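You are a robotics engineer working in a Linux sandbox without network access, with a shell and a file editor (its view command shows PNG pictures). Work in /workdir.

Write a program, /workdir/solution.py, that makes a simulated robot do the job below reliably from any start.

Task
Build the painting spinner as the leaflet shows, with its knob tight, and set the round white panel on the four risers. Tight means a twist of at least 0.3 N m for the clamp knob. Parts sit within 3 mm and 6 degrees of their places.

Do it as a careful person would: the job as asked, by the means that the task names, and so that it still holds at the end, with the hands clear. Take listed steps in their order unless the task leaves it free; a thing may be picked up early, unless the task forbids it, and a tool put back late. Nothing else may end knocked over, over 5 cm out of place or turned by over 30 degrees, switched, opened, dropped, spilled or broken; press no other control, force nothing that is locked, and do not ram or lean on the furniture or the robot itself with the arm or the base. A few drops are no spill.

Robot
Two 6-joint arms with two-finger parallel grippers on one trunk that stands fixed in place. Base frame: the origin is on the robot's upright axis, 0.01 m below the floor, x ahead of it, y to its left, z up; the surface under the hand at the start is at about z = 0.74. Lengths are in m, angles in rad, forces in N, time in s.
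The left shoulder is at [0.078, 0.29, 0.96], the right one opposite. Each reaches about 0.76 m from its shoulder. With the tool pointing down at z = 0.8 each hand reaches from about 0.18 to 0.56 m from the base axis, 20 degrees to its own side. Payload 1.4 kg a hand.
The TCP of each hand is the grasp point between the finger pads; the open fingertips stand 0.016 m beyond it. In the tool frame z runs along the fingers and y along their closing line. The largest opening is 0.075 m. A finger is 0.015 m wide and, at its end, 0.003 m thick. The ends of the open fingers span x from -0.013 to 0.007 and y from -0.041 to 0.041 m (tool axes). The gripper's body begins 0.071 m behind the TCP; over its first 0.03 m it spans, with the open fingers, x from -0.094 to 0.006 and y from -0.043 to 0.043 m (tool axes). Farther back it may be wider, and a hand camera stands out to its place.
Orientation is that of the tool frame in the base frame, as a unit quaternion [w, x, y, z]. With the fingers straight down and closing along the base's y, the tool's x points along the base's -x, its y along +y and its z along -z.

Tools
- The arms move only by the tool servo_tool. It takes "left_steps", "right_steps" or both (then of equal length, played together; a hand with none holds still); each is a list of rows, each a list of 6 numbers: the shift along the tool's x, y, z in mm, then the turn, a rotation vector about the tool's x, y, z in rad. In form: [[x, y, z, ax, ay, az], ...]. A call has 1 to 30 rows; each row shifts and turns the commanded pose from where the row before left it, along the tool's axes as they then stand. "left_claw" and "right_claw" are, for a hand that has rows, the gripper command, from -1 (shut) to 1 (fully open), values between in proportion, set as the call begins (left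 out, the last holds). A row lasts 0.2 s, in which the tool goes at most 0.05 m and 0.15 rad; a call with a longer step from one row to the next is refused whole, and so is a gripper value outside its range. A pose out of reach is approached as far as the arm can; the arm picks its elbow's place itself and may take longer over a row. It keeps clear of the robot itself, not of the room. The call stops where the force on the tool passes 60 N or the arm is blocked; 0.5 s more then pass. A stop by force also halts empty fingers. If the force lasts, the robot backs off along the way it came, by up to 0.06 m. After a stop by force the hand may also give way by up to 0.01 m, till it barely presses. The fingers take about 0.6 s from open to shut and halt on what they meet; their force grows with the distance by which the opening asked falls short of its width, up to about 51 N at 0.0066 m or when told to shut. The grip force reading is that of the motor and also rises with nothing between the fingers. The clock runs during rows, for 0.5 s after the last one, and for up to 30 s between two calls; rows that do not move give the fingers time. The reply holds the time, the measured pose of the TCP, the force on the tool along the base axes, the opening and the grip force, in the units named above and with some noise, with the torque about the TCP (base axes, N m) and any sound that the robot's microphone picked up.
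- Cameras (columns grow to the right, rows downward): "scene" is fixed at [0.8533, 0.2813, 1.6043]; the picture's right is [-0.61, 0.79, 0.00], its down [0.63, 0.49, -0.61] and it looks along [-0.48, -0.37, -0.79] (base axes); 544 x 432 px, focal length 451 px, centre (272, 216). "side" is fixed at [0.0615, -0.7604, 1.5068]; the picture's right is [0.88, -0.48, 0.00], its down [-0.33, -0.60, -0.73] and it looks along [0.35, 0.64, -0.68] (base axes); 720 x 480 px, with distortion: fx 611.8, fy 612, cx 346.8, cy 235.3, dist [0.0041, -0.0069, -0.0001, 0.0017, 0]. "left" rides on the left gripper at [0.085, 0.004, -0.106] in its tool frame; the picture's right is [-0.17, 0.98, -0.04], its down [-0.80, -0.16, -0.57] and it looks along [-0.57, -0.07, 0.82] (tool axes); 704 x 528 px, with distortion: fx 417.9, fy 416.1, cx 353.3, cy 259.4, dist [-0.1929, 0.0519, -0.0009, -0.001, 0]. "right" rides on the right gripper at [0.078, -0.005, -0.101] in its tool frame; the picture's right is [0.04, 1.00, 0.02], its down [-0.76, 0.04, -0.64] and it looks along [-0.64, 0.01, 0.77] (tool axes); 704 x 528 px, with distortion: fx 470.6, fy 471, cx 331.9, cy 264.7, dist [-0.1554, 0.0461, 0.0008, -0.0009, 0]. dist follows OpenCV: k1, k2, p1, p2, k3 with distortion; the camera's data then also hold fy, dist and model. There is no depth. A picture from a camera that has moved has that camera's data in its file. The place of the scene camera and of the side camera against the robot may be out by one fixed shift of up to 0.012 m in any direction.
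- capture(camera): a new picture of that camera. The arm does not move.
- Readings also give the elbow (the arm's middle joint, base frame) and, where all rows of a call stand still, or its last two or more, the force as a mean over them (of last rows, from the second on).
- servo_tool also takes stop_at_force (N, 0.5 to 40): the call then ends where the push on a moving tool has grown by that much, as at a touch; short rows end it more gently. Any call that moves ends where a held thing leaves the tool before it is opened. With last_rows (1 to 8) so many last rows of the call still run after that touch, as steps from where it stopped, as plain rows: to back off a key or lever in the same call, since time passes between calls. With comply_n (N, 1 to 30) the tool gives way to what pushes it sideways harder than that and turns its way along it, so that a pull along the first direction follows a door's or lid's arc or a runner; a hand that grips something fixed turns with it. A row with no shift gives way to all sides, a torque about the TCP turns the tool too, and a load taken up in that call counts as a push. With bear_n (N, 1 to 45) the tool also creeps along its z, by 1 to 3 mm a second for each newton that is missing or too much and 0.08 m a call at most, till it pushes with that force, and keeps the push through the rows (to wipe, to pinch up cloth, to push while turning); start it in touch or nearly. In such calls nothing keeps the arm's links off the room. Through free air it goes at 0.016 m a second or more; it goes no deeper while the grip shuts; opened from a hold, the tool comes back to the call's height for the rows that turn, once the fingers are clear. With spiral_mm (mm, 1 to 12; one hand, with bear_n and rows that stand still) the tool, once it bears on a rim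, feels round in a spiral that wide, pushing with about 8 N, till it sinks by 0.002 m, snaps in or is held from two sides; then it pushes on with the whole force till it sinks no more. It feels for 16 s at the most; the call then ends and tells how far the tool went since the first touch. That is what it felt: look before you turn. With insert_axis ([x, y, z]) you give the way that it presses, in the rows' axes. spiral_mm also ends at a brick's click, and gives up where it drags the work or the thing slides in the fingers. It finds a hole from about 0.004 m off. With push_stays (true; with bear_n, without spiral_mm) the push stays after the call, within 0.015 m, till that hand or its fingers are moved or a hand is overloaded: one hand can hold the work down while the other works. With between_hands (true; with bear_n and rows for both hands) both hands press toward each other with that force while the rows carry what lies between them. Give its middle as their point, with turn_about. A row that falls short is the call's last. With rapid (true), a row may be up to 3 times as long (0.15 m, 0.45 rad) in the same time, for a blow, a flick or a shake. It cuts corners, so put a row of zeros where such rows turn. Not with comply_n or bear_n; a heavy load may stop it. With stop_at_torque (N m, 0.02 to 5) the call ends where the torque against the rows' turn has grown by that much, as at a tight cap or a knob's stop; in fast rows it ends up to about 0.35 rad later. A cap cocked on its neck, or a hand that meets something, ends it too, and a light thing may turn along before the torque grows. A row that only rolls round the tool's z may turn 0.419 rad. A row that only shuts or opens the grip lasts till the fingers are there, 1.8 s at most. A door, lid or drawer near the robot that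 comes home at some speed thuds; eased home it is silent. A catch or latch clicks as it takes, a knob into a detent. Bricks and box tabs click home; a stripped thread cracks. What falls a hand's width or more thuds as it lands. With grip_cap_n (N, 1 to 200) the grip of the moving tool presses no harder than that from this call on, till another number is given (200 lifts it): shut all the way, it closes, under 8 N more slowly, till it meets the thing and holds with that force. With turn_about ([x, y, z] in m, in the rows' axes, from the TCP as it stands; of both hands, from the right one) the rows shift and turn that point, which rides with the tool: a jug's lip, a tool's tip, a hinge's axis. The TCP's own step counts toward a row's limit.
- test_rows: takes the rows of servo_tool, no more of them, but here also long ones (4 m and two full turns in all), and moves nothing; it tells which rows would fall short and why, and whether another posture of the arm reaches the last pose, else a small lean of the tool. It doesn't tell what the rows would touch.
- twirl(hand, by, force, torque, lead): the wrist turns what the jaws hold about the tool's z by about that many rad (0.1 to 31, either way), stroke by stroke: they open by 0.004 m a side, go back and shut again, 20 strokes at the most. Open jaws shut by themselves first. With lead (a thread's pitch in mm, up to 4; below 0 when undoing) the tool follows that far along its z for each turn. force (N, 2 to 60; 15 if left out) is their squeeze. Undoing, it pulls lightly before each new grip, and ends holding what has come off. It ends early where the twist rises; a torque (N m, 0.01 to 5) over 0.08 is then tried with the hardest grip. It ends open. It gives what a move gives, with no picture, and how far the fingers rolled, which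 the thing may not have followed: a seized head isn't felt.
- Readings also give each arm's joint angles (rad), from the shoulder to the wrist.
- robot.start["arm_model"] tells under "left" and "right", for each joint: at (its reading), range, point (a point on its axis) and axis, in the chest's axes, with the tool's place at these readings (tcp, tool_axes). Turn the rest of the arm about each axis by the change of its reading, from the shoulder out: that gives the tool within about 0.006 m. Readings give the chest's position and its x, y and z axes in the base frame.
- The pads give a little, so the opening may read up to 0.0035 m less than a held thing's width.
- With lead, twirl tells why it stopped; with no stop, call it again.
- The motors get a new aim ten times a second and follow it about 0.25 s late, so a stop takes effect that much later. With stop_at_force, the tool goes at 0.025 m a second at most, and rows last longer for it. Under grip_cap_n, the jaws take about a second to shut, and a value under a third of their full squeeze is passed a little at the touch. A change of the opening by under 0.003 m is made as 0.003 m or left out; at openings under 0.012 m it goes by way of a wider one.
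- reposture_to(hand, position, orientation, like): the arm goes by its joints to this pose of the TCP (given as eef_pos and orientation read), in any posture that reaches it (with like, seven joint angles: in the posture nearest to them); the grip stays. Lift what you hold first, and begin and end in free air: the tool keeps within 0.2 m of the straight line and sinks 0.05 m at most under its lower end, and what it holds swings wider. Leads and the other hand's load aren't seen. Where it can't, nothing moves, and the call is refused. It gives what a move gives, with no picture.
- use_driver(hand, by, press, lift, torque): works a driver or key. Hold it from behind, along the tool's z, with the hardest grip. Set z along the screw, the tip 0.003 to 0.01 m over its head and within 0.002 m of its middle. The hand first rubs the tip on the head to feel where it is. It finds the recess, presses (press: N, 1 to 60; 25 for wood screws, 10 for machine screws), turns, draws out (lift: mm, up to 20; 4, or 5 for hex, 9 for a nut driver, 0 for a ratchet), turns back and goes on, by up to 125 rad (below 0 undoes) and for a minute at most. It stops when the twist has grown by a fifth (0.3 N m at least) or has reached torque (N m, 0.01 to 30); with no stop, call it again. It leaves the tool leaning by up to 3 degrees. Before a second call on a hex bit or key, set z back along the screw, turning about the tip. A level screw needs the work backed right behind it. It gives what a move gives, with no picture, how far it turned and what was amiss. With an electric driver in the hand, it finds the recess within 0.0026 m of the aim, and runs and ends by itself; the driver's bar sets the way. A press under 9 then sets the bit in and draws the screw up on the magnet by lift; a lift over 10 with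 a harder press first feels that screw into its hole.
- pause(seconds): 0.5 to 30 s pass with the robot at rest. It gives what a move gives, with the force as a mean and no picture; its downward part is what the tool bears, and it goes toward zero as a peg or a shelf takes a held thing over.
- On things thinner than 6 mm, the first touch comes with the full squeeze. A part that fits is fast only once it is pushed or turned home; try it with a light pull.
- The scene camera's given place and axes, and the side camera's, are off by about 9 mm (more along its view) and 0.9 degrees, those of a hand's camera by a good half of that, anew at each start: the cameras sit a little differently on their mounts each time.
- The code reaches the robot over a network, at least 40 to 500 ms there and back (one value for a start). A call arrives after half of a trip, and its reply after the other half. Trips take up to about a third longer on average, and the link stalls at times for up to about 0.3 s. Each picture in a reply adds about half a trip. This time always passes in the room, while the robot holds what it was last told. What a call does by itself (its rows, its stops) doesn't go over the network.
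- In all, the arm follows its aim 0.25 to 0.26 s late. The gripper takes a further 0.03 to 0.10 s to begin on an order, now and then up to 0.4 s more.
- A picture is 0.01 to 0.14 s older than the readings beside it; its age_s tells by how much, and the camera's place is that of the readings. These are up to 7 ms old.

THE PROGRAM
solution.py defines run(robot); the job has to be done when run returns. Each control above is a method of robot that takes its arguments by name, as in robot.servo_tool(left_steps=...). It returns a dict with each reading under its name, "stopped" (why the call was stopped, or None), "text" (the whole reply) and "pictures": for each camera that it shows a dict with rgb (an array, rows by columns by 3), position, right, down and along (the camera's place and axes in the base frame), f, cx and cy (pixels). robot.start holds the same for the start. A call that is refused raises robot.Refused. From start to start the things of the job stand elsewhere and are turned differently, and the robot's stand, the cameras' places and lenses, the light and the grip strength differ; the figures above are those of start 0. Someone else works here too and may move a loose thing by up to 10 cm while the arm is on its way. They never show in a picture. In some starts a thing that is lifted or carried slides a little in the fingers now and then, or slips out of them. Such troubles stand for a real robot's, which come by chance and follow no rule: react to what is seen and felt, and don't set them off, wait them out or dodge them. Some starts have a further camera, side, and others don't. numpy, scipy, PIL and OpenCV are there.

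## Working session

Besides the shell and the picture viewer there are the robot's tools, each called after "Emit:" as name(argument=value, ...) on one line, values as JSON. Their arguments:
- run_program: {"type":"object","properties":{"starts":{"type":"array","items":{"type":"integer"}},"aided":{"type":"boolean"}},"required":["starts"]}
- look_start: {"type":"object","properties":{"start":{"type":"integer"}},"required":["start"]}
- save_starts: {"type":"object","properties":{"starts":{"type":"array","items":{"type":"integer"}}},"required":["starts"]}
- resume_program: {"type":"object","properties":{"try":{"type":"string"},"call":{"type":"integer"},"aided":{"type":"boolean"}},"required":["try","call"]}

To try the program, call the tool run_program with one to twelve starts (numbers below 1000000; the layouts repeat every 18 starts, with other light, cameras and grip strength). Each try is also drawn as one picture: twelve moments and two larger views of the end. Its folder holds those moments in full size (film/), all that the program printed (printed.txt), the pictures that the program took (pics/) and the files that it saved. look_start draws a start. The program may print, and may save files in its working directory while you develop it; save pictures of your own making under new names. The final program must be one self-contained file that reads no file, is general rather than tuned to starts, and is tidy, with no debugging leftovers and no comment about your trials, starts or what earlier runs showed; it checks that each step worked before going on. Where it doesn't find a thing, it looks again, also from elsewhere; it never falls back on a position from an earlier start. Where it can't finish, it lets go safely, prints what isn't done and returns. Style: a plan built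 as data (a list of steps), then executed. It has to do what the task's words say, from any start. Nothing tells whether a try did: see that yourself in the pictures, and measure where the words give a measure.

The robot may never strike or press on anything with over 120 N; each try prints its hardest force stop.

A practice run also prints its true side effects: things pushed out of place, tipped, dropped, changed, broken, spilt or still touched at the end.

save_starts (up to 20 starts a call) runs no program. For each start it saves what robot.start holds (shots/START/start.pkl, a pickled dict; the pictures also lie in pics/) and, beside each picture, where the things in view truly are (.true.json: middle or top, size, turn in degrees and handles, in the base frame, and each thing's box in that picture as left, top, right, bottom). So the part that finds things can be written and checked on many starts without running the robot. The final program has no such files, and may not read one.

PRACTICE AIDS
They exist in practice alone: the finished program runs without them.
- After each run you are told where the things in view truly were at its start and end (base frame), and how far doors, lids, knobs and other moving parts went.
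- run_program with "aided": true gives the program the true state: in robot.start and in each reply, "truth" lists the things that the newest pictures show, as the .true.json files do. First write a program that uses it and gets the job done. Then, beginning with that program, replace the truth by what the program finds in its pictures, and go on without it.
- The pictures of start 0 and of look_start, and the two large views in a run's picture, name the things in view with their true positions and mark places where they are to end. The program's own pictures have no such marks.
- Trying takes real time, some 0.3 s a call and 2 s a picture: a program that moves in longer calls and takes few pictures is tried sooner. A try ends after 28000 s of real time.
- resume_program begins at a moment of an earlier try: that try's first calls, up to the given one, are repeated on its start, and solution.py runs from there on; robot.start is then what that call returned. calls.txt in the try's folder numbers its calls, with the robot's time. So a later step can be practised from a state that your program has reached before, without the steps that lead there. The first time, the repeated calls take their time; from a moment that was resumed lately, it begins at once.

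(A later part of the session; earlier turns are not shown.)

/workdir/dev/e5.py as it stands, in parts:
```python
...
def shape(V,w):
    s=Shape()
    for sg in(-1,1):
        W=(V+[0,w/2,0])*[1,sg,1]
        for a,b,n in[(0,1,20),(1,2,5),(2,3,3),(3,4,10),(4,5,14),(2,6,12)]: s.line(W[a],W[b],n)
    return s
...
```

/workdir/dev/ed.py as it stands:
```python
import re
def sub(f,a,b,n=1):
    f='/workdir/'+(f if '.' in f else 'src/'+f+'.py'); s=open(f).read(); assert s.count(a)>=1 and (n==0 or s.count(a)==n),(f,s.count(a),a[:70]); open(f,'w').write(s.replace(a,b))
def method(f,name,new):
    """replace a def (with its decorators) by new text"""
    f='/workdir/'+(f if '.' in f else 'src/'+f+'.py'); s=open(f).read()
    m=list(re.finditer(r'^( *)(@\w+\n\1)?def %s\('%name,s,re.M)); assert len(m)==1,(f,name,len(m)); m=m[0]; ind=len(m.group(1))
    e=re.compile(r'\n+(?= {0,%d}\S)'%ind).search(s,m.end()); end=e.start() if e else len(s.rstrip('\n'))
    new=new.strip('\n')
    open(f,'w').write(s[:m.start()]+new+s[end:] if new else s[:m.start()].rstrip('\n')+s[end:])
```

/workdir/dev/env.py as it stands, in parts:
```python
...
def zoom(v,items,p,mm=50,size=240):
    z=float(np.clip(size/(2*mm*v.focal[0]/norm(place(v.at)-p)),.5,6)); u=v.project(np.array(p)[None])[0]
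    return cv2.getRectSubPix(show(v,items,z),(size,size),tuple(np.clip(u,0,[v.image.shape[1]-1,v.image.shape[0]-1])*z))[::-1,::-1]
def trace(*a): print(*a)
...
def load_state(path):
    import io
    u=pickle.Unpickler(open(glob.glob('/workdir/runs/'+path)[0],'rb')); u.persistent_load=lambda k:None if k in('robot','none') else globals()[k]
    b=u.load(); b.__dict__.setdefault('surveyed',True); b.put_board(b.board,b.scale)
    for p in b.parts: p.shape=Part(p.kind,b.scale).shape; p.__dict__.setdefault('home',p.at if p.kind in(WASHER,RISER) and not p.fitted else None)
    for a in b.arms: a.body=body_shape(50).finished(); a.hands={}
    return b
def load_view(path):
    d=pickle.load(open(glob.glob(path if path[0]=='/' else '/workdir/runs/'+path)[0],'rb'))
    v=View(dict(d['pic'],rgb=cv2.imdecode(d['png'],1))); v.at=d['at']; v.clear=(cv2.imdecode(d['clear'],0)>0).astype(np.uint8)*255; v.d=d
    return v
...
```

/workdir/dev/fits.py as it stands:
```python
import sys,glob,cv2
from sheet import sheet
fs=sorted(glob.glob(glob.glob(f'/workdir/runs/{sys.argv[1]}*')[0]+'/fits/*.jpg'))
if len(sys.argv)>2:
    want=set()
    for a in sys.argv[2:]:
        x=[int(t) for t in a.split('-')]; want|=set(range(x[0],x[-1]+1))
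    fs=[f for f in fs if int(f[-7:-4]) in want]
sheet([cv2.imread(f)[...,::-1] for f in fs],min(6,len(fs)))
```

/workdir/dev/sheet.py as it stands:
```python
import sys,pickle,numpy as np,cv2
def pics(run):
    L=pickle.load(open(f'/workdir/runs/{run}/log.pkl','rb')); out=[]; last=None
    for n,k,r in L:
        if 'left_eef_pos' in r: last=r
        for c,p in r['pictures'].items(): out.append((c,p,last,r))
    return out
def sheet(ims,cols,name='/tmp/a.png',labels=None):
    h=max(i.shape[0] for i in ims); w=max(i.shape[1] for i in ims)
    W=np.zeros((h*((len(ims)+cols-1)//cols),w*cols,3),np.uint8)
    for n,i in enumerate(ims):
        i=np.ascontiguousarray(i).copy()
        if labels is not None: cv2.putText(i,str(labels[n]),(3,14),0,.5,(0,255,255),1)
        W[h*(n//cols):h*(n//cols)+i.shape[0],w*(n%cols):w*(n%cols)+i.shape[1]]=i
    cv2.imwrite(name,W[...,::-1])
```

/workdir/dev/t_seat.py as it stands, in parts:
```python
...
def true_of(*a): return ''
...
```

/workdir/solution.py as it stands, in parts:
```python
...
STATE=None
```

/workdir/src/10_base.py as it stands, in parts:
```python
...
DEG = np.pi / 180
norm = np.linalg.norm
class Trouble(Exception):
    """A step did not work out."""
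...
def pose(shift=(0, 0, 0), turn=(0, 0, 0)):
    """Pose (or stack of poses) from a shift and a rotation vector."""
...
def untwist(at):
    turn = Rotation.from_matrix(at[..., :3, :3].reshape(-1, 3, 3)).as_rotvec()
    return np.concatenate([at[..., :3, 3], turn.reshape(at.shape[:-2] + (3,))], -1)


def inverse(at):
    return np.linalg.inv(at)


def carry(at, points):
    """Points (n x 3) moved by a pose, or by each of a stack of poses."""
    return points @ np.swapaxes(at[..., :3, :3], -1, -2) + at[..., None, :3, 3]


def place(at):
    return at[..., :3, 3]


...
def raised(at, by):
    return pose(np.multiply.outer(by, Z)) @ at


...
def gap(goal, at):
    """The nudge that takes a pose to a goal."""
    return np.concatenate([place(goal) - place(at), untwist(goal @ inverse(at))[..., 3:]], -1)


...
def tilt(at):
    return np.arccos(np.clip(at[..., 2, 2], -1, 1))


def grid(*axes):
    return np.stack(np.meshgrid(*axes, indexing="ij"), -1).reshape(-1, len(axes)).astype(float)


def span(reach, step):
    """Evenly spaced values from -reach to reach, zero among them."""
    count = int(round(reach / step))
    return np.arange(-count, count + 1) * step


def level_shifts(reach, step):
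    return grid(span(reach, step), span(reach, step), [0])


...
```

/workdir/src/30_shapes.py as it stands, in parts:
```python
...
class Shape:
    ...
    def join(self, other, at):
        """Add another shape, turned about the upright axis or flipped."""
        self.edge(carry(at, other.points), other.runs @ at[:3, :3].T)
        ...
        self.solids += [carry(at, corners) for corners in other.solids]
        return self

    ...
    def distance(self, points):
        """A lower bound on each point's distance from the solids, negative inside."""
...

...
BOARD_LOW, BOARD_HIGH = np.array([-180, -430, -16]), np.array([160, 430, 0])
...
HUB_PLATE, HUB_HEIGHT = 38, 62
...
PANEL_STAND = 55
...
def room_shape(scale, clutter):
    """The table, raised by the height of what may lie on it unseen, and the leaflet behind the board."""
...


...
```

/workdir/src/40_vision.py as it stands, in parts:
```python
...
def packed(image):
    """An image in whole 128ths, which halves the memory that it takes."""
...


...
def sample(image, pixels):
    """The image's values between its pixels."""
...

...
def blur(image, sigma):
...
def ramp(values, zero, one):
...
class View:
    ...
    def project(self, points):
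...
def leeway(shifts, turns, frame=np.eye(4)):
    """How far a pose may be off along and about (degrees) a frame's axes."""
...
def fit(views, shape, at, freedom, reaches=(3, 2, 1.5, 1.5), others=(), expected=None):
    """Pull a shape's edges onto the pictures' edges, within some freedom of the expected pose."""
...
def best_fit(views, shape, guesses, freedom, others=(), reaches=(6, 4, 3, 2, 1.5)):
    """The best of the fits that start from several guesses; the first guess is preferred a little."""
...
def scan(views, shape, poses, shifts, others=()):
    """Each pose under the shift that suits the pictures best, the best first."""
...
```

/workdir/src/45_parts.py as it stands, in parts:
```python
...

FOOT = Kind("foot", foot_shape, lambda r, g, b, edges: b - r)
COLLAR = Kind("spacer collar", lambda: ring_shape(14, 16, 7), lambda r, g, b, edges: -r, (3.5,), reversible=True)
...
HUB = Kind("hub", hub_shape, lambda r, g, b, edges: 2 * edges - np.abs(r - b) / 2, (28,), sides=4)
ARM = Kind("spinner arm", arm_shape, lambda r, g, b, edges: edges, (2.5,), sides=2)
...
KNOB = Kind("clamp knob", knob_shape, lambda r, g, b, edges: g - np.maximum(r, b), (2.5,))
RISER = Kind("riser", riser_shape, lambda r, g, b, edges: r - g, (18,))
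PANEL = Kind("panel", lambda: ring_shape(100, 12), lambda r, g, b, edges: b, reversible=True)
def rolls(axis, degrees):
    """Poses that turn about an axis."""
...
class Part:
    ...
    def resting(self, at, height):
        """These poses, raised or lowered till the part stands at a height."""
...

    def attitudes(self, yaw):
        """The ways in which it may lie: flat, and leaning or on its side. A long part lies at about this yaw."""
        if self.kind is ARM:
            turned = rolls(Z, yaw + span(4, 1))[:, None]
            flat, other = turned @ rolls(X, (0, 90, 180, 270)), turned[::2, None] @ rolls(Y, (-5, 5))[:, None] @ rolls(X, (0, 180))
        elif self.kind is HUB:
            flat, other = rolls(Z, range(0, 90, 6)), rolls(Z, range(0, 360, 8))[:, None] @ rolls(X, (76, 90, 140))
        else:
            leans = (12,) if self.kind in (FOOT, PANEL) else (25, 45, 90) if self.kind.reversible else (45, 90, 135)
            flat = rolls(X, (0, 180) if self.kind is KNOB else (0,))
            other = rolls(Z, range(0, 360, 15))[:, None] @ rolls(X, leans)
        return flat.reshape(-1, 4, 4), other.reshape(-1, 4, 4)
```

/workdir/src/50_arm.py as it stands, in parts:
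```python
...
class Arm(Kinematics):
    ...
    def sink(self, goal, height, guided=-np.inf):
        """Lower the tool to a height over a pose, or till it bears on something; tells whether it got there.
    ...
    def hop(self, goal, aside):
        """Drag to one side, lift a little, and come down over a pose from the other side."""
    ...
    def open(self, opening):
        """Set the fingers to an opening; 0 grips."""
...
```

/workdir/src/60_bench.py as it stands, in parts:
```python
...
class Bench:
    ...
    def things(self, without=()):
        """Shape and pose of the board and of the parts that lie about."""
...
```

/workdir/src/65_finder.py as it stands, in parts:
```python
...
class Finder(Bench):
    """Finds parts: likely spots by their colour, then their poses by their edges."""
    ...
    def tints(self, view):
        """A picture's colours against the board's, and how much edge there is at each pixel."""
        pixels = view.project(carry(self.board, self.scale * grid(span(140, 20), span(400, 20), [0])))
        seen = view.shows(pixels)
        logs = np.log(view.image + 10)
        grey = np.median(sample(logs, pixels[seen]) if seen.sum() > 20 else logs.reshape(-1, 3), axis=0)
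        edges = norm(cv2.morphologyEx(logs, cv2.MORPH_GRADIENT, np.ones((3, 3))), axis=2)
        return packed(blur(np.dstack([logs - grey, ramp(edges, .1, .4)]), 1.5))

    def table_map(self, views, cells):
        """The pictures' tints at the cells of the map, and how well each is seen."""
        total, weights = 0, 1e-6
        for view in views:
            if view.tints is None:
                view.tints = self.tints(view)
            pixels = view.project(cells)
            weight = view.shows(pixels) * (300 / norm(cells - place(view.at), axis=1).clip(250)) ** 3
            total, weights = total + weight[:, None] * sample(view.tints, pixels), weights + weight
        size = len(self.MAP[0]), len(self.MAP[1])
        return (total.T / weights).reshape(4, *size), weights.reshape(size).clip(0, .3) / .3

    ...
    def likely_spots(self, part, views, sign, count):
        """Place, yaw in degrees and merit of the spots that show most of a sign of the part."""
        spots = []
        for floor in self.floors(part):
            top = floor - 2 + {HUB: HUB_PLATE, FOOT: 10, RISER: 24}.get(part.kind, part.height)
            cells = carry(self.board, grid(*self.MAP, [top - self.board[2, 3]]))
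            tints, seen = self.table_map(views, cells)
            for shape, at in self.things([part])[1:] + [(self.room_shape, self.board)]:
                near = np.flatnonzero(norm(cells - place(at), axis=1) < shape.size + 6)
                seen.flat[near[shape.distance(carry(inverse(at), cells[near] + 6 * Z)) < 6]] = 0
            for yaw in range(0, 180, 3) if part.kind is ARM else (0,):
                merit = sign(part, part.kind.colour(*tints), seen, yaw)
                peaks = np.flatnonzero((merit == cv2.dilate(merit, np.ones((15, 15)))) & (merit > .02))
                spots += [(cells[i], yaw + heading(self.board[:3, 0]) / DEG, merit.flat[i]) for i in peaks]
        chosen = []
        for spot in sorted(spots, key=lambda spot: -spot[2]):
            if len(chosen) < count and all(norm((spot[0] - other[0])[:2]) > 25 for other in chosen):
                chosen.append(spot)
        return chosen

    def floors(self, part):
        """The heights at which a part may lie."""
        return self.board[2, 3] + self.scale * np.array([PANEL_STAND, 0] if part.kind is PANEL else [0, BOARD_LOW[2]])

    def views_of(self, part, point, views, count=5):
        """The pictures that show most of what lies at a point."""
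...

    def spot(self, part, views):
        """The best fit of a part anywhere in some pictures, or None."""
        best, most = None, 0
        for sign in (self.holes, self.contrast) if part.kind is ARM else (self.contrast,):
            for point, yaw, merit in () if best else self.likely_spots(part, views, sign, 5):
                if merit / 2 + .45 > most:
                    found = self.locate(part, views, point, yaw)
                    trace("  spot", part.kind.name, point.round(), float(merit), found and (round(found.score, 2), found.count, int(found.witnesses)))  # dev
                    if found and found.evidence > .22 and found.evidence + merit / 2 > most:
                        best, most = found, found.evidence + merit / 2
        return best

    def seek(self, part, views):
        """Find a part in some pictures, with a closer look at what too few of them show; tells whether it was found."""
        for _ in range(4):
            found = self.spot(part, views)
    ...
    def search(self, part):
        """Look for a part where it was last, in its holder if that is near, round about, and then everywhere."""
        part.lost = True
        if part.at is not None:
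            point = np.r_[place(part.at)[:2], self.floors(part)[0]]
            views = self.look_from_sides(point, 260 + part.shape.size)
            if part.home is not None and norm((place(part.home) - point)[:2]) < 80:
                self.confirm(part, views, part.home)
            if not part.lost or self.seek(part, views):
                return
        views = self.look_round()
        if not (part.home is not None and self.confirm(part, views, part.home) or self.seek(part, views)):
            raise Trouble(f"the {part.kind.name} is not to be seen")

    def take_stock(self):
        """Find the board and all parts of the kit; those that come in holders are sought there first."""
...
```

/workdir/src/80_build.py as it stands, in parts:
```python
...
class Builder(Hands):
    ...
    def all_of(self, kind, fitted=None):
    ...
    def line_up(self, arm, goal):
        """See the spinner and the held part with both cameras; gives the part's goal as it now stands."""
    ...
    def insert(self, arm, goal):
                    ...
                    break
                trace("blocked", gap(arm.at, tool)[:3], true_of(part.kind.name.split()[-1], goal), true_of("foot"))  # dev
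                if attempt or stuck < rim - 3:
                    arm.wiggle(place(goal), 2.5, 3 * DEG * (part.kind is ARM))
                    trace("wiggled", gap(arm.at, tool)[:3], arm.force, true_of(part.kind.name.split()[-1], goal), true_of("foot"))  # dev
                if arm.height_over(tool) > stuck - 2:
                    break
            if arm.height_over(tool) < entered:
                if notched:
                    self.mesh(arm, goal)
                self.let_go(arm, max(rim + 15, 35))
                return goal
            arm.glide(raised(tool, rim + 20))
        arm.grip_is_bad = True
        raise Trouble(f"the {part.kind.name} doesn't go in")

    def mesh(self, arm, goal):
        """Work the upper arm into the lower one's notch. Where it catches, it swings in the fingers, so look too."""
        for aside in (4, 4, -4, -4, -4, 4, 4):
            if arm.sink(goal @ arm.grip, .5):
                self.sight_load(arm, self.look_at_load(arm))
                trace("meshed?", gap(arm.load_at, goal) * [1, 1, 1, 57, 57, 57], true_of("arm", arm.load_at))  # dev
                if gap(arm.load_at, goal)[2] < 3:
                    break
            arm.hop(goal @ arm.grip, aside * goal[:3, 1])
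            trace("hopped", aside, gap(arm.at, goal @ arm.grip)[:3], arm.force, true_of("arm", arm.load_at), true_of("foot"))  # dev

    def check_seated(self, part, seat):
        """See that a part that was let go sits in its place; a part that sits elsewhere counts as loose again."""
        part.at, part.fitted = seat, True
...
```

```bash
cd /workdir && cat > /tmp/e.py <<'EOF'
exec(open('/workdir/dev/ed.py').read())
method('80_build','mesh','''
    def mesh(self, arm, goal):
        """Work the upper arm into the lower one's notch. Where it catches, it may swing in the fingers, so look too."""
        for aside in ((0, 4), (0, -4), (3, 5), (-3, -5), (3, -5), (-3, 5), (0, 6), (0, -6)):
            if arm.sink(goal @ arm.grip, .5):
                goal = self.line_up(arm, goal)
                trace("meshed?", gap(arm.load_at, goal) * [1, 1, 1, 57, 57, 57], true_of("arm", arm.load_at))  # dev
                if gap(arm.load_at, goal)[2] < 3:
                    break
            arm.hop(goal @ arm.grip, goal[:3, :2] @ aside)
            trace("hopped", aside, gap(arm.at, goal @ arm.grip)[:3], arm.force, true_of("arm", arm.load_at), true_of("foot"))  # dev
        return goal
''')
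sub('80_build','''                if notched:
                    self.mesh(arm, goal)
''','''                goal = self.mesh(arm, goal) if notched else goal
''')
method('45_parts','attitudes','''
    def attitudes(self, yaw):
        """The usual ways for it to lie: flat, and leaning or on its side. A long part lies at about this yaw."""
        if self.kind is ARM:
            turned = rolls(Z, yaw + span(4, 1))[:, None]
            flat = turned @ rolls(X, (0, 90, 180, 270))
            other = turned[::2, None] @ rolls(Y, (-5, 5))[:, None] @ rolls(X, (0, 180))
        elif self.kind is HUB:
            flat, other = rolls(Z, range(0, 90, 6)), rolls(Z, range(0, 360, 8))[:, None] @ rolls(X, (76, 90, 140))
        elif self.kind is RISER:
            flat, other = (rolls(Z, range(0, 360, 10))[:, None] @ rolls(X, leans) for leans in ((90,), (65, 115)))
        else:
            leans = (12,) if self.kind in (FOOT, PANEL) else (25, 45, 90) if self.kind.reversible else (45, 90, 135)
            flat = rolls(X, (0, 180) if self.kind is KNOB else (0,))
            other = rolls(Z, range(0, 360, 15))[:, None] @ rolls(X, leans)
        return flat.reshape(-1, 4, 4), other.reshape(-1, 4, 4)

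    def odd_attitudes(self, yaw):
        """All ways in which it may lean on something."""
        if self.kind is ARM:
            yaws, pitches, leans = grid(yaw + span(6, 2), span(30, 2.5), range(0, 360, 30)).T
            return rolls(Z, yaws) @ rolls(Y, pitches) @ rolls(X, leans)
        step, most = (4, 45) if self.kind in (FOOT, PANEL) else (12, 91 if self.kind.reversible else 180)
        yaws, leans, turns = np.vstack([
            grid(np.arange(0, 360, step / np.sin(lean * DEG)), [lean], range(0, 360 // self.kind.sides, 15))
            for lean in range(step, most, step)]).T
        return rolls(Z, yaws) @ rolls(X, leans) @ rolls(Z, turns)
''')
method('65_finder','locate','''
    def floors_at(self, part, point):
        """The heights at which a part may lie near a point: on the board, on the table or on something low."""
        local = carry(inverse(self.board), point[None])[0] / self.scale
        beyond = np.maximum(BOARD_LOW - local, local - BOARD_HIGH)[:2].max()
        point = np.r_[point[:2], self.board[2, 3] + 8][None]
        on_top = any(shape.distance(carry(inverse(at), point))[0] < 7 for shape, at in self.things([part]))
        heights = np.array([0, BOARD_LOW[2], PANEL_STAND if part.kind is PANEL else 13])
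        return self.board[2, 3] + self.scale * heights[[beyond < 20, beyond > -20, on_top or part.kind is PANEL]]

    def locate(self, part, views, point, yaw, odd):
        """The part's best pose near a point, out of the usual ones or the odd ones."""
        views, others = self.views_of(part, point, views), self.things([part])
        flat, leaning = part.attitudes(yaw)
        choices = ([(part.odd_attitudes(yaw), leeway([5, 5, 2], 8), 1)] if odd else
                   [(flat, leeway([5, 5, .15], [.1, .1, 5]), 1.15), (leaning, leeway([5, 5, .5], 5), 1)])
        fits = []
        for height, (poses, freedom, favour) in product(self.floors_at(part, point), choices):
            poses = part.resting(pose(point) @ poses, height)
            for guess in scan(views[:3 if odd else 5], part.shape, poses, level_shifts(22, 2), others[:1])[:12 if odd else 3]:
                found = fit(views, part.shape, guess, freedom, (8, 6) * odd + (4, 3, 2, 1.5), others)
                skin = carry(raised(found.at, 2), part.shape.skin)
                if all(shape.distance(carry(inverse(at), skin)).min() > -4 for shape, at in others):
                    fits.append(((found.score * favour - .2) * np.sqrt(found.count), found))
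        return max(fits, key=lambda pair: pair[0], default=(0, None))[1]
''')
method('65_finder','spot','''
    def spot(self, part, views):
        """The best fit of a part anywhere in some pictures, or None."""
        best, most = None, 0
        for odd, sign in product((False, True), (self.holes, self.contrast) if part.kind is ARM else (self.contrast,)):
            if best and best.evidence > .28 and best.witnesses >= 2:
                break
            for point, yaw, merit in self.likely_spots(part, views, sign, 3 if odd else 5):
                if merit / 2 + .45 > most:
                    found = self.locate(part, views, point, yaw, odd)
                    trace("  spot", part.kind.name, odd, point.round(), float(merit), found and (round(found.score, 2), found.count, int(found.witnesses)))  # dev
                    if found and found.evidence > .22 and found.evidence + merit / 2 > most:
                        best, most = found, found.evidence + merit / 2
        return best
''')
EOF
python /tmp/e.py && cat > dev/t_seek.py <<'EOF'
"""t_seek.py RUN STATE kindword[:index] from to"""
exec(open('/workdir/dev/env.py').read())
def trace_fit(tag,v,p,f,*m):
    print(tag,p.kind.name,'%.2f'%f.score,f.count,place(f.at).round(),'tilt %.0f'%(tilt(f.at)/DEG))
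    cv2.imwrite('/tmp/a.png',np.hstack([zoom(x,[(p.shape,f.at)],place(f.at),p.shape.size*1.5+10) for x in b.views_of(p,place(f.at),vs)])[...,::-1])
run,st,w,a,z=sys.argv[1:6]; b=load_state(f'{run}/states/{st}.pkl'); w,_,i=w.partition(':')
vs=[load_view(f) for f in sorted(glob.glob(f'/workdir/runs/{run}/views/*.pkl')) if int(a)<=int(f[-8:-4])<=int(z)]
p=[p for p in b.parts if w in p.kind.name][int(i or 0)]; print('was',place(p.at)); p.lost=True; p.fitted=False
for x in b.arms: x.load=None
t=time.time(); f=b.spot(p,vs); print(time.time()-t)
if f: trace_fit('found',vs,p,f); print(untwist(f.at).tolist())
EOF
OMP_NUM_THREADS=1 python dev/t_seek.py 031_start120 250 hub 268 272
```

```text
was [452.26 -30.55 786.12]
  spot hub False [499. -50. 778.] 0.36407724022865295 (0.17, 603, 0)
  spot hub False [505. 139. 793.] 0.3444281220436096 (0.06, 569, 0)
  spot hub False [ 689. -234.  793.] 0.3397984206676483 (0.15, 305, 0)
  spot hub False [656.  73. 778.] 0.33745279908180237 (0.2, 628, 1)
  spot hub False [490. 171. 778.] 0.3276466727256775 (0.12, 374, 0)
  spot hub True [499. -50. 778.] 0.36407724022865295 (0.4, 774, 3)
  spot hub True [505. 139. 793.] 0.3444281220436096 (0.2, 266, 0)
  spot hub True [ 689. -234.  793.] 0.3397984206676483 (0.46, 342, 1)
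39.34040141105652
found hub 0.46 342 [ 670. -235.  790.] tilt 30
[669.7269141485596, -234.53689957685438, 790.2932299702378, 0.5556871409051145, 0.2776705991133603, 1.996474779140265]
```

```bash
cd /workdir && cat > /tmp/e.py <<'EOF'
exec(open('/workdir/dev/ed.py').read())
method('40_vision','mask','''
    def clear_of(self, solids):
        """Which pixels are left when these convex solids are masked out."""
        covered = np.zeros_like(self.clear)
        shares = np.linspace(0, 1, 7)[:, None, None, None]
        for corners in solids:
            points = carry(inverse(self.at), corners)
            points = (points + shares * (points[:, None] - points)).reshape(-1, 3)
            points = points[points[:, 2] > 25]
            if len(points) > 2:
                cv2.fillConvexPoly(covered, cv2.convexHull(self.pixels(points).round().astype(np.int32)), 255)
        return self.clear & ~cv2.dilate(covered, np.ones((7, 7)))

    def mask(self, shape, at):
        self.clear = self.clear_of(carry(at, corners) for corners in shape.solids)
''')
method('65_finder','table_map','''
    def table_map(self, views, cells, solids):
        """The pictures' tints at the cells of the map, and how well each is seen past these solids."""
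        total, weights = 0, 1e-6
        for view in views:
            if view.tints is None:
                view.tints = self.tints(view)
            pixels, nearness = view.project(cells), 300 / norm(cells - place(view.at), axis=1).clip(250)
            weight = sample(view.clear_of(solids), pixels) / 255 * nearness ** 3
            total, weights = total + weight[:, None] * sample(view.tints, pixels), weights + weight
        size = len(self.MAP[0]), len(self.MAP[1])
        return (total.T / weights).reshape(4, *size), weights.reshape(size).clip(0, .3) / .3
''')
sub('65_finder','''        spots = []
        for floor in self.floors(part):
            top = floor - 2 + {HUB: HUB_PLATE, FOOT: 10, RISER: 24}.get(part.kind, part.height)
            cells = carry(self.board, grid(*self.MAP, [top - self.board[2, 3]]))
            tints, seen = self.table_map(views, cells)
            for shape, at in self.things([part])[1:] + [(self.room_shape, self.board)]:
                near = np.flatnonzero(norm(cells - place(at), axis=1) < shape.size + 6)
                seen.flat[near[shape.distance(carry(inverse(at), cells[near] + 6 * Z)) < 6]] = 0
''','''        spots, solids = [], [carry(at, corners) for shape, at in self.things([part]) for corners in shape.solids]
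        for floor in self.floors(part):
            top = floor - 2 + {HUB: HUB_PLATE, FOOT: 10, RISER: 20}.get(part.kind, part.height)
            cells = grid(*self.MAP, [top - self.board[2, 3]])
            higher = [corners for corners in solids if corners[:, 2].max() > top + 8]
            tints, seen = self.table_map(views, carry(self.board, cells), higher)
            seen.flat[self.room_shape.distance(cells) < -15] = 0
''')
method('65_finder','floors','''
    def floors(self, part):
        """The heights at which a part may lie: on the board, on the table, and on its stand or on something low."""
        return self.board[2, 3] + self.scale * np.array([0, BOARD_LOW[2], PANEL_STAND if part.kind is PANEL else 13])
''')
method('65_finder','floors_at','''
    def floors_at(self, part, point):
        """Those of the floors that there are near a point."""
        local = carry(inverse(self.board), point[None])[0] / self.scale
        beyond = np.maximum(BOARD_LOW - local, local - BOARD_HIGH)[:2].max()
        low = np.r_[point[:2], self.board[2, 3] + 8][None]
        on_top = any(shape.distance(carry(inverse(at), low))[0] < 7 for shape, at in self.things([part]))
        return self.floors(part)[[beyond < 20, beyond > -20, on_top or part.kind is PANEL]]
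''')
sub('65_finder','''                if merit / 2 + .45 > most:
''','''                if merit / 2 + .6 > most:
''')
sub('65_finder','''                    if found and found.evidence > .22 and found.evidence + merit / 2 > most:
                        best, most = found, found.evidence + merit / 2
''','''                    if found and found.evidence > .22:
                        worth = found.evidence + merit / 2 + .05 * min(found.witnesses, 3)
                        best, most = (found, worth) if worth > most else (best, most)
''')
sub('65_finder','point = np.r_[place(part.at)[:2], self.floors(part)[0]]','point = np.r_[place(part.at)[:2], self.floors(part)[2]]')
EOF
python /tmp/e.py && cat > dev/t_stock.py <<'EOF'
exec(open('/workdir/dev/env.py').read())
def trace(*a):
    if os.environ.get('V'): print(*a)
def trace_fit(*a): pass
def none(*a): raise Trouble('x')
for run in sorted(sum([glob.glob('/workdir/runs/'+p) for p in sys.argv[1:]],[])):
    S=sorted(int(os.path.basename(f)[:-4]) for f in glob.glob(run+'/states/*.pkl'))
    if not S: continue
    r=run.split('/')[-1]; b=load_state(f'{r}/states/{S[0]}.pkl'); old=b.parts
    vs=[load_view(f) for f in sorted(glob.glob(run+'/views/*.pkl')) if int(f[-8:-4])<=S[0]]
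    b.survey=lambda:vs; b.look_from_sides=none; t=time.time(); b.take_stock(); out=[]
    for p in b.parts:
        if p.lost: out.append('LOST '+p.kind.name); continue
        d=min([norm(place(p.at)-place(q.at))+abs(abs(p.at[2,2])-abs(q.at[2,2]))*20 for q in old if q.kind is p.kind and not q.lost] or [99])
        if d>1.5: out.append('%s %.1f'%(p.kind.name,d))
    print(r,'%.0fs'%(time.time()-t),out,flush=True)
EOF
export OMP_NUM_THREADS=1; (python dev/t_stock.py '02[56]_*' 031_start11* > /tmp/s1.txt 2>&1 &) ; python dev/t_stock.py '030_*' 031_start1[2-4]* > /tmp/s2.txt 2>&1; sleep 20; cat /tmp/s1.txt /tmp/s2.txt
```

```text
Still running in the background as job /tmp/bash_jobs.1000/9729739fc601 (pid 28184).
```

```bash
sleep 100; cat /tmp/s1.txt /tmp/s2.txt
```

```text
025_start12 96s ['LOST panel', 'LOST clamp knob', 'LOST drip shield', 'LOST ball bearing', 'LOST spinner arm', 'LOST spinner arm', 'LOST hub', 'LOST spacer collar']
030_start110 544s ['LOST panel', 'LOST clamp knob', 'LOST drip shield', 'LOST ball bearing', 'LOST spinner arm', 'LOST spinner arm', 'LOST hub', 'LOST spacer collar']
```

```bash
pkill -f t_stock; cd /workdir; V=1 OMP_NUM_THREADS=1 timeout 40 python -u dev/t_stock.py 030_start110 | head -20
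```

```text
  spot panel False [ -14. -308.   63.] 0.4757521152496338 (0.0, 0, 0)
  spot panel False [268. 148.  -6.] 0.33254775404930115 (0.09, 165, 0)
  spot panel False [  49. -338.   10.] 0.18267248570919037 (0.26, 3, 0)
  spot panel False [ 52. 322.  -6.] 0.15838509798049927 (0.0, 0, 0)
  spot panel False [-104.  589.   63.] 0.1522495597600937 (0.0, 0, 0)
  spot panel True [ -14. -308.   63.] 0.4757521152496338 (0.0, 0, 0)
  spot panel True [268. 148.  -6.] 0.33254775404930115 (0.27, 70, 1)
  spot panel True [  49. -338.   10.] 0.18267248570919037 (0.42, 11, 0)
  spot clamp knob False [-191.   19.   -1.] 0.3524767756462097 (0.0, 0, 0)
  spot clamp knob False [-215.  280.   -1.] 0.09677035361528397 (0.0, 0, 0)
  spot clamp knob False [-191.   46.   27.] 0.0953439474105835 (0.0, 0, 0)
  spot clamp knob False [-215.  385.   -1.] 0.06890063732862473 (0.0, 0, 0)
  spot clamp knob False [-215.  454.   15.] 0.06486879289150238 (0.0, 0, 0)
  spot clamp knob True [-191.   19.   -1.] 0.3524767756462097 (0.0, 0, 0)
  spot clamp knob True [-215.  280.   -1.] 0.09677035361528397 (0.0, 0, 0)
  spot clamp knob True [-191.   46.   27.] 0.0953439474105835 (0.0, 0, 0)
  spot drip shield False [106. 394.   8.] 0.8211635947227478 (0.0, 0, 0)
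  spot drip shield False [-182.   19.   -8.] 0.3588826656341553 (0.0, 0, 0)
  spot drip shield False [127. 223.   8.] 0.07842037081718445 (0.27, 45, 0)
  spot drip shield False [121. 166.   8.] 0.07314541935920715 (0.0, 0, 0)Traceback (most recent call last):
  File "/workdir/dev/t_stock.py", line 11, in <module>
    b.survey=lambda:vs; b.look_from_sides=none; t=time.time(); b.take_stock(); out=[]
                                                               ~~~~~~~~~~~~^^
  File "/workdir/src/65_finder.py", line 182, in take_stock
    self.seek(part, views)
    ~~~~~~~~~^^^^^^^^^^^^^
  File "/workdir/src/65_finder.py", line 125, in seek
    found = self.spot(part, views)
  File "/workdir/src/65_finder.py", line 116, in spot
    trace("  spot", part.kind.name, odd, point.round(), float(merit), found and (round(found.score, 2), found.count, int(found.witnesses)))  # dev
    ~~~~~^^^^^^^^^^^^^^^^^^^^^^^^^^^^^^^^^^^^^^^^^^^^^^^^^^^^^^^^^^^^^^^^^^^^^^^^^^^^^^^^^^^^^^^^^^^^^^^^^^^^^^^^^^^^^^^^^^^^^^^^^^^^^^^^^^
  File "/workdir/dev/t_stock.py", line 3, in trace
    if os.environ.get('V'): print(*a)
                            ~~~~~^^^^
BrokenPipeError: [Errno 32] Broken pipe
```

```bash
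cd /workdir && cat > /tmp/e.py <<'EOF'
exec(open('/workdir/dev/ed.py').read())
sub('65_finder','''            cells = grid(*self.MAP, [top - self.board[2, 3]])
''','''            cells = carry(self.board, grid(*self.MAP, [top - self.board[2, 3]]))
''')
sub('65_finder','self.table_map(views, carry(self.board, cells), higher)','self.table_map(views, cells, higher)')
sub('65_finder','self.room_shape.distance(cells) < -15','self.room_shape.distance(carry(inverse(self.board), cells)) < -15')
EOF
python /tmp/e.py; export OMP_NUM_THREADS=1; (python dev/t_stock.py '02[56]_*' 031_start11* > /tmp/s1.txt 2>&1 &) ; timeout 560 python dev/t_stock.py '030_*' 031_start1[2-4]* > /tmp/s2.txt 2>&1; cat /tmp/s1.txt /tmp/s2.txt
```

```text
025_start12 50s []
025_start16 55s []
025_start3 71s []
025_start8 46s []
026_start108 53s []
026_start109 59s []
026_start112 150s ['LOST hub']
026_start113 47s []
030_start110 60s []
030_start115 50s []
030_start118 67s []
030_start119 49s []
030_start121 40s []
030_start122 62s []
030_start123 60s []
031_start120 49s []
```

```bash
cd /workdir && pkill -f t_stock; cat > /tmp/e.py <<'EOF'
exec(open('/workdir/dev/ed.py').read())
sub('40_vision','''            points = (points + shares * (points[:, None] - points)).reshape(-1, 3)
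''','''            if points[:, 2].min() < 150:
                points = (points + shares * (points[:, None] - points)).reshape(-1, 3)
''')
EOF
python /tmp/e.py; export OMP_NUM_THREADS=1; V=1 python dev/t_stock.py 026_start112 | grep "hub\|026"; grep "hub" runs/026_start112/trace.txt | head -24 | cut -c1-120; cd dev; python fits.py 026_start112 $(grep "found hub" ../runs/026_start112/trace.txt | sed 's/.*fit#\([0-9]*\).*/\1/' | awk '{print $1"-"$1+3}')
```

```text
  spot hub False [703. -40. 789.] 0.41627708077430725 (0.26, 1724, 3)
  spot hub False [529. 172. 760.] 0.3987944722175598 (0.08, 1214, 0)
  spot hub False [574. 313. 776.] 0.3012186288833618 (0.23, 1416, 2)
  spot hub False [301. 313. 789.] 0.28681761026382446 (0.13, 257, 0)
  spot hub False [364.  88. 760.] 0.24979236721992493 (0.18, 1277, 1)
  spot hub True [703. -40. 789.] 0.41627708077430725 (0.24, 1103, 4)
  spot hub True [529. 172. 760.] 0.3987944722175598 (0.11, 1309, 1)
  spot hub True [574. 313. 776.] 0.3012186288833618 (0.17, 1410, 1)
026_start112 138s ['LOST hub']
48 t89   spot hub [532. 172. 760.] 0.41 (0.06, 1185, 0)
48 t89   spot hub [574. 313. 776.] 0.30 (0.22, 1070, 1)
48 t89   spot hub [304. 307. 776.] 0.26 (0.27, 319, 1)
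48 t89   spot hub [364.  88. 760.] 0.25 (0.14, 1038, 0)
48 t89   spot hub [601. 241. 760.] 0.25 (0.1, 892, 0)
217 t405   spot hub [571. 313. 776.] 0.35 (0.32, 1329, 3)
217 t405   spot hub [301. 307. 776.] 0.24 (0.18, 222, 0)
217 t405   spot hub [595. 142. 760.] 0.22 (0.1, 1055, 0)
217 t405   spot hub [364.  88. 760.] 0.19 (0.12, 1394, 0)
217 t405   spot hub [466. 202. 760.] 0.18 (0.08, 946, 0)
217 t405 fit#28 found hub sc 0.32 n1329 [571.9 313.6 770.6] tilt 0.0
217 t405 take hub left 2.36 lean 39.98 40.00
220 t434 fit#29 confirm hub sc 0.33 n339 [568.2 311.3 770.6] tilt 0.1 [-3.75 -2.31 -0.05] [0.33]
226 t442 fit#30 held hub sc 0.49 n244 [571.2 310.1 787.9] tilt 0.9 [-2.22 -0.22  4.74 -0.77  0.18 -0.49]
231 t453 fit#31 held hub sc 0.42 n409 [510.6 -75.6 874.6] tilt 0.5 [ 0.31 -0.04 -0.21 -0.3   0.24 -0.22]
246 t471 fit#32 seated hub sc 0.22 n557 [516.7 -75.1 832.4] tilt 0.8 [ 0.15 -0.35  2.08 -0.14  0.78 -0.09] ['hu(526 -84 
254 t489 fit#33 seated hub sc 0.51 n1085 [516.7 -77.2 830.3] tilt 0.1 [ 0.02  0.01 -0.05 -0.1   0.05 -0.04] ['hu(526 -84
254 t489 CHECKPOINT put the hub on the spindle wall 658 cpu 107
290 t540 CHECKPOINT lay an arm in the hub, notch up wall 732 cpu 112
```

View /tmp/a.png

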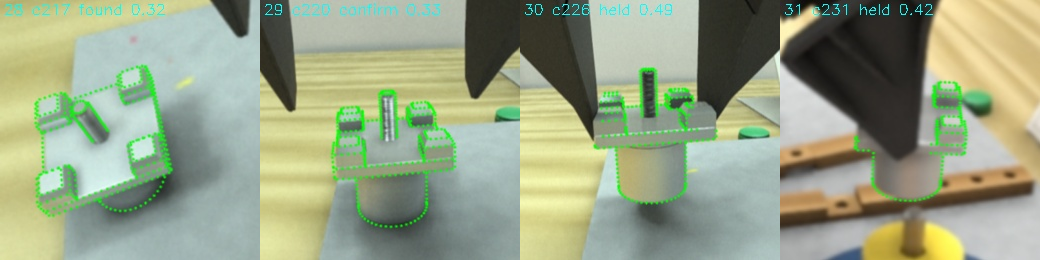

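```bash
cd /workdir && sed -i 's/cells)) < -15\] = 0/cells)) < 3] = 0/' src/65_finder.py && cat > /tmp/w.py <<'EOF'
exec(open('/workdir/dev/env.py').read())
for run in sorted(sum([glob.glob('/workdir/runs/'+p) for p in sys.argv[1:]],[])):
    S=sorted(int(os.path.basename(f)[:-4]) for f in glob.glob(run+'/states/*.pkl'))
    if not S: continue
    r=run.split('/')[-1]; b=load_state(f'{r}/states/{S[0]}.pkl')
    vs=[load_view(f) for f in sorted(glob.glob(run+'/views/*.pkl')) if int(f[-8:-4])<=S[0]]
    p=b.all_of(HUB)[0]; true=place(p.at) if p.at is not None else np.array([570,312,770]); p.lost=True; out=[]
    for pt,yaw,m in b.likely_spots(p,vs,b.contrast,4):
        f=b.locate(p,vs,pt,yaw,False)
        if not f: continue
        V=b.views_of(p,pt,vs); o=b.things([p])
        F=[best_fit([v],p.shape,[f.at,scan([v],p.shape,[f.at],level_shifts(3,.5)@v.at[:3,:3].T,o)[0]],leeway(1.5,.1),o,(3,2,1.5)) for v in V]; n=sum(x.count for x in F)
        out.append('%s m%.2f %.2f>%.2f/%d'%('T' if norm(place(f.at)-true)<8 else '-',m,f.score,sum(x.score*x.count for x in F)/max(n,1),n))
    print(r[4:],' | '.join(out),flush=True)
EOF
export OMP_NUM_THREADS=1; (python /tmp/w.py '02[56]_*' 031_start11* > /tmp/s1.txt 2>&1 &) ; timeout 560 python /tmp/w.py '030_*' 031_start1[2-4]* > /tmp/s2.txt 2>&1; sleep 15; cat /tmp/s1.txt /tmp/s2.txt
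```

```text
start12 - m0.51 0.05>0.06/1361 | T m0.41 0.37>0.49/1657 | - m0.37 0.16>0.18/1404 | - m0.30 0.13>0.17/884
start16 - m0.40 0.14>0.14/906 | - m0.35 0.07>0.08/1047 | T m0.33 0.44>0.44/1790 | - m0.33 0.15>0.18/1272
start3 T m0.34 0.40>0.43/1748 | - m0.32 0.12>0.14/1461 | - m0.26 0.13>0.14/1289 | - m0.25 0.13>0.14/1105
start8 T m0.58 0.42>0.44/1522 | - m0.37 0.14>0.15/1290 | - m0.34 0.11>0.13/1039 | - m0.33 0.16>0.16/239
start108 - m0.46 0.10>0.12/1136 | T m0.40 0.46>0.49/1804 | - m0.36 0.09>0.12/758 | - m0.35 0.17>0.17/251
start109 T m0.43 0.44>0.47/1793 | - m0.36 0.12>0.15/1280 | - m0.32 0.08>0.08/874 | - m0.30 0.10>0.11/1290
start112 - m0.40 0.08>0.11/1224 | - m0.31 0.28>0.29/1704 | T m0.30 0.23>0.34/1425 | - m0.29 0.13>0.13/257
start113 T m0.55 0.46>0.50/1611 | - m0.52 0.19>0.19/795 | - m0.41 0.09>0.11/861 | - m0.34 0.16>0.16/1354
start114 T m0.47 0.44>0.50/1759 | - m0.32 0.23>0.23/235 | - m0.30 0.19>0.20/1469 | - m0.29 0.18>0.20/1349
start117 T m0.45 0.43>0.46/1673 | - m0.30 0.06>0.09/1066 | - m0.27 0.14>0.15/1429 | - m0.27 0.23>0.23/253
start111 - m0.33 0.12>0.13/1464 | T m0.27 0.36>0.50/1715 | - m0.26 0.14>0.14/1368 | - m0.25 0.13>0.15/1073
start116 T m0.47 0.41>0.43/1146 | - m0.39 0.15>0.16/1324 | - m0.31 0.08>0.09/1437 | - m0.30 0.14>0.14/228
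start110 T m0.47 0.44>0.47/1220 | - m0.39 0.12>0.15/658 | - m0.36 0.12>0.18/1102 | - m0.29 0.22>0.22/202
start115 T m0.51 0.43>0.46/1639 | - m0.36 0.09>0.10/1119 | - m0.32 0.16>0.17/1016 | - m0.30 0.15>0.17/1336
start118 - m0.41 0.04>0.06/1623 | - m0.40 0.13>0.17/702 | T m0.35 0.37>0.44/1555 | - m0.35 0.06>0.09/1122
start119 - m0.57 0.20>0.20/231 | - m0.34 0.07>0.10/986 | - m0.31 0.12>0.15/1074 | T m0.27 0.51>0.54/1706
start121 - m0.43 0.15>0.15/272 | T m0.36 0.42>0.48/1679 | - m0.35 0.23>0.23/241 | - m0.29 0.14>0.16/1432
start122 T m0.43 0.39>0.40/1724 | - m0.36 0.09>0.09/1077 | - m0.36 0.07>0.07/1072 | - m0.30 0.09>0.09/581
start123 T m0.46 0.40>0.43/1819 | - m0.37 0.13>0.13/707 | - m0.31 0.19>0.22/1303 | - m0.30 0.11>0.13/1111
start120 - m0.67 0.22>0.22/264 | T m0.50 0.37>0.48/1701 | - m0.44 0.05>0.06/1485 | - m0.31 0.13>0.14/934
start124 - m0.43 0.12>0.14/810 | - m0.41 0.04>0.06/1645 | - m0.38 0.06>0.07/1067 | - m0.36 0.13>0.13/486
start128 T m0.45 0.39>0.45/1712 | - m0.36 0.13>0.16/1257 | - m0.34 0.06>0.06/1569 | - m0.33 0.16>0.16/224
start136 - m0.40 0.10>0.13/1038 | - m0.37 0.15>0.18/1335 | T m0.34 0.38>0.43/1733 | - m0.32 0.13>0.15/876
start143 - m0.42 0.07>0.09/890 | T m0.37 0.41>0.44/1402 | - m0.29 0.10>0.12/914 | - m0.28 0.13>0.15/1033
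```

```bash
cd /workdir && cat > /tmp/e.py <<'EOF'
exec(open('/workdir/dev/ed.py').read())
sub('40_vision','''    def clear_of(self, solids):
        """Which pixels are left when these convex solids are masked out."""''','''    def clear_of(self, solids, margin=3):
        """Which pixels are left when these convex solids are masked out."""''')
sub('40_vision','np.ones((7, 7)))','np.ones((3, 3)), iterations=margin)')
sub('65_finder','view.clear_of(solids)','view.clear_of(solids, 6)')
sub('65_finder','''        """A picture's colours against the board's, and how much edge there is at each pixel."""''','''        """A picture's colours against the board's, and how much there is of edges and of corners at each pixel."""''')
sub('65_finder','''        return packed(blur(np.dstack([logs - grey, ramp(edges, .1, .4)]), 1.5))''','''        corners = np.sqrt(cv2.cornerMinEigenVal(logs.mean(2), 9).clip(0))
        return packed(blur(np.dstack([logs - grey, ramp(edges, .1, .4), ramp(corners, .015, .07)]), 1.5))''')
sub('65_finder','.reshape(4, *size)','.reshape(-1, *size)')
s=open('/workdir/src/45_parts.py').read().replace('r, g, b, edges:','r, g, b, edges, corners:'); open('/workdir/src/45_parts.py','w').write(s)
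EOF
python /tmp/e.py; cat > /tmp/w.py <<'EOF'
exec(open('/workdir/dev/env.py').read())
signs=[lambda r,g,b,e,c:2*e-np.abs(r-b)/2, lambda r,g,b,e,c:c, lambda r,g,b,e,c:c*ramp(np.abs(r-b),.5,.15), lambda r,g,b,e,c:(c+e)*ramp(np.abs(r-b),.5,.15)]
_tm=Finder.table_map
for run in sorted(sum([glob.glob('/workdir/runs/'+p) for p in sys.argv[1:]],[])):
    S=sorted(int(os.path.basename(f)[:-4]) for f in glob.glob(run+'/states/*.pkl'))
    if not S: continue
    r=run.split('/')[-1]; b=load_state(f'{r}/states/{S[0]}.pkl'); C={}
    def tm(v,c,s):
        if c[0,2] not in C: C[c[0,2]]=_tm(b,v,c,s)
        return C[c[0,2]]
    b.table_map=tm
    vs=[load_view(f) for f in sorted(glob.glob(run+'/views/*.pkl')) if int(f[-8:-4])<=S[0]]
    p=b.all_of(HUB)[0]; true=place(p.at) if p.at is not None else np.array([570,312,770]); p.lost=True; out=[]
    for HUB.colour in signs:
        sp=b.likely_spots(p,vs,b.contrast,10); d=[norm((s[0]-true)[:2]) for s in sp]; i=int(np.argmin(d)); o=[s for s,x in zip(sp,d) if x>40][0]
        out.append('#%d d%2.0f %.2f/%.2f'%(i,d[i],sp[i][2],o[2]))
    print(r[4:],' | '.join(out),(carry(inverse(b.board),o[0][None])[0]/b.scale).round(),flush=True)
EOF
export OMP_NUM_THREADS=1; (python /tmp/w.py '02[56]_*' 031_start11* > /tmp/s1.txt 2>&1 &) ; timeout 560 python /tmp/w.py '030_*' 031_start1[2-4]* > /tmp/s2.txt 2>&1; sleep 5; cat /tmp/s1.txt /tmp/s2.txt
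```

```text
start12 #1 d 5 0.41/0.51 | #3 d 6 0.23/0.33 | #1 d 6 0.23/0.33 | #1 d 6 0.44/0.57 [103. 342.  22.]
start16 #2 d 3 0.33/0.40 | #0 d 1 0.26/0.24 | #0 d 1 0.26/0.23 | #0 d 4 0.42/0.37 [ 26. 315.  22.]
start3 #0 d 5 0.34/0.32 | #0 d 5 0.23/0.20 | #0 d 3 0.25/0.20 | #0 d14 0.42/0.33 [173. 170.  38.]
start8 #0 d10 0.58/0.37 | #0 d10 0.29/0.24 | #0 d 6 0.23/0.20 | #0 d 6 0.43/0.30 [-54. 273.  23.]
start108 #1 d 5 0.40/0.46 | #0 d 5 0.26/0.17 | #0 d 1 0.27/0.18 | #0 d 4 0.46/0.27 [-129.  404.   22.]
start109 #0 d 1 0.43/0.36 | #0 d 2 0.29/0.25 | #0 d 4 0.29/0.23 | #0 d 5 0.49/0.42 [120.  75.  22.]
start112 #2 d 4 0.30/0.40 | #1 d 7 0.17/0.18 | #1 d 7 0.17/0.18 | #0 d 7 0.32/0.31 [-216.  399.   50.]
start113 #0 d 6 0.55/0.52 | #1 d 7 0.26/0.29 | #1 d 8 0.25/0.29 | #1 d 6 0.48/0.49 [127. 729.  39.]
start114 #0 d10 0.47/0.32 | #0 d10 0.25/0.19 | #0 d11 0.29/0.19 | #0 d11 0.52/0.34 [179. 172.  52.]
start117 #0 d 5 0.45/0.30 | #0 d 4 0.30/0.18 | #0 d 7 0.32/0.16 | #0 d 5 0.54/0.29 [180. 159.  49.]
start111 #1 d 2 0.27/0.33 | #4 d 5 0.13/0.16 | #0 d 3 0.20/0.14 | #0 d 3 0.38/0.27 [177. 170.  38.]
start116 #0 d11 0.47/0.39 | #0 d 8 0.26/0.23 | #1 d 7 0.17/0.21 | #1 d 7 0.32/0.33 [185. 192.  52.]
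start110 #0 d 3 0.47/0.39 | #0 d 1 0.23/0.21 | #1 d 1 0.24/0.27 | #1 d 1 0.48/0.50 [118. 278.  21.]
start115 #0 d 2 0.51/0.36 | #0 d 6 0.30/0.25 | #0 d 2 0.32/0.24 | #0 d 2 0.56/0.37 [168. 168.  50.]
start118 #2 d 3 0.35/0.41 | #3 d 2 0.22/0.26 | #2 d 2 0.23/0.28 | #2 d 3 0.41/0.50 [176. 173.  50.]
start119 #3 d 4 0.27/0.57 | #2 d 2 0.17/0.39 | #2 d 4 0.20/0.25 | #2 d 4 0.34/0.42 [-49. 711.  51.]
start121 #1 d 4 0.36/0.43 | #1 d 1 0.23/0.32 | #0 d 1 0.24/0.20 | #0 d 1 0.42/0.33 [180. 142.  51.]
start122 #0 d 3 0.43/0.36 | #0 d 3 0.32/0.19 | #0 d 3 0.33/0.15 | #0 d 3 0.53/0.29 [-113.  315.   22.]
start123 #0 d 5 0.46/0.37 | #0 d 5 0.23/0.20 | #0 d 2 0.33/0.20 | #0 d 2 0.55/0.36 [179. 166.  51.]
start120 #1 d 2 0.50/0.67 | #2 d 8 0.26/0.37 | #2 d 8 0.26/0.28 | #1 d 2 0.49/0.50 [-91. 722.  51.]
start124 #5 d 4 0.34/0.43 | #0 d 1 0.30/0.28 | #0 d 1 0.30/0.28 | #0 d 4 0.47/0.46 [179. 157.  51.]
start128 #0 d 2 0.45/0.36 | #1 d 2 0.21/0.31 | #1 d 2 0.23/0.30 | #1 d 2 0.46/0.56 [121. 271.  21.]
start136 #2 d 5 0.34/0.40 | #3 d 2 0.19/0.26 | #2 d 2 0.19/0.21 | #2 d 3 0.37/0.40 [ 29. 256.  21.]
start143 #1 d 4 0.37/0.42 | #0 d 7 0.25/0.23 | #0 d 8 0.29/0.22 | #0 d 1 0.49/0.35 [ 88. 343.  20.]
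```

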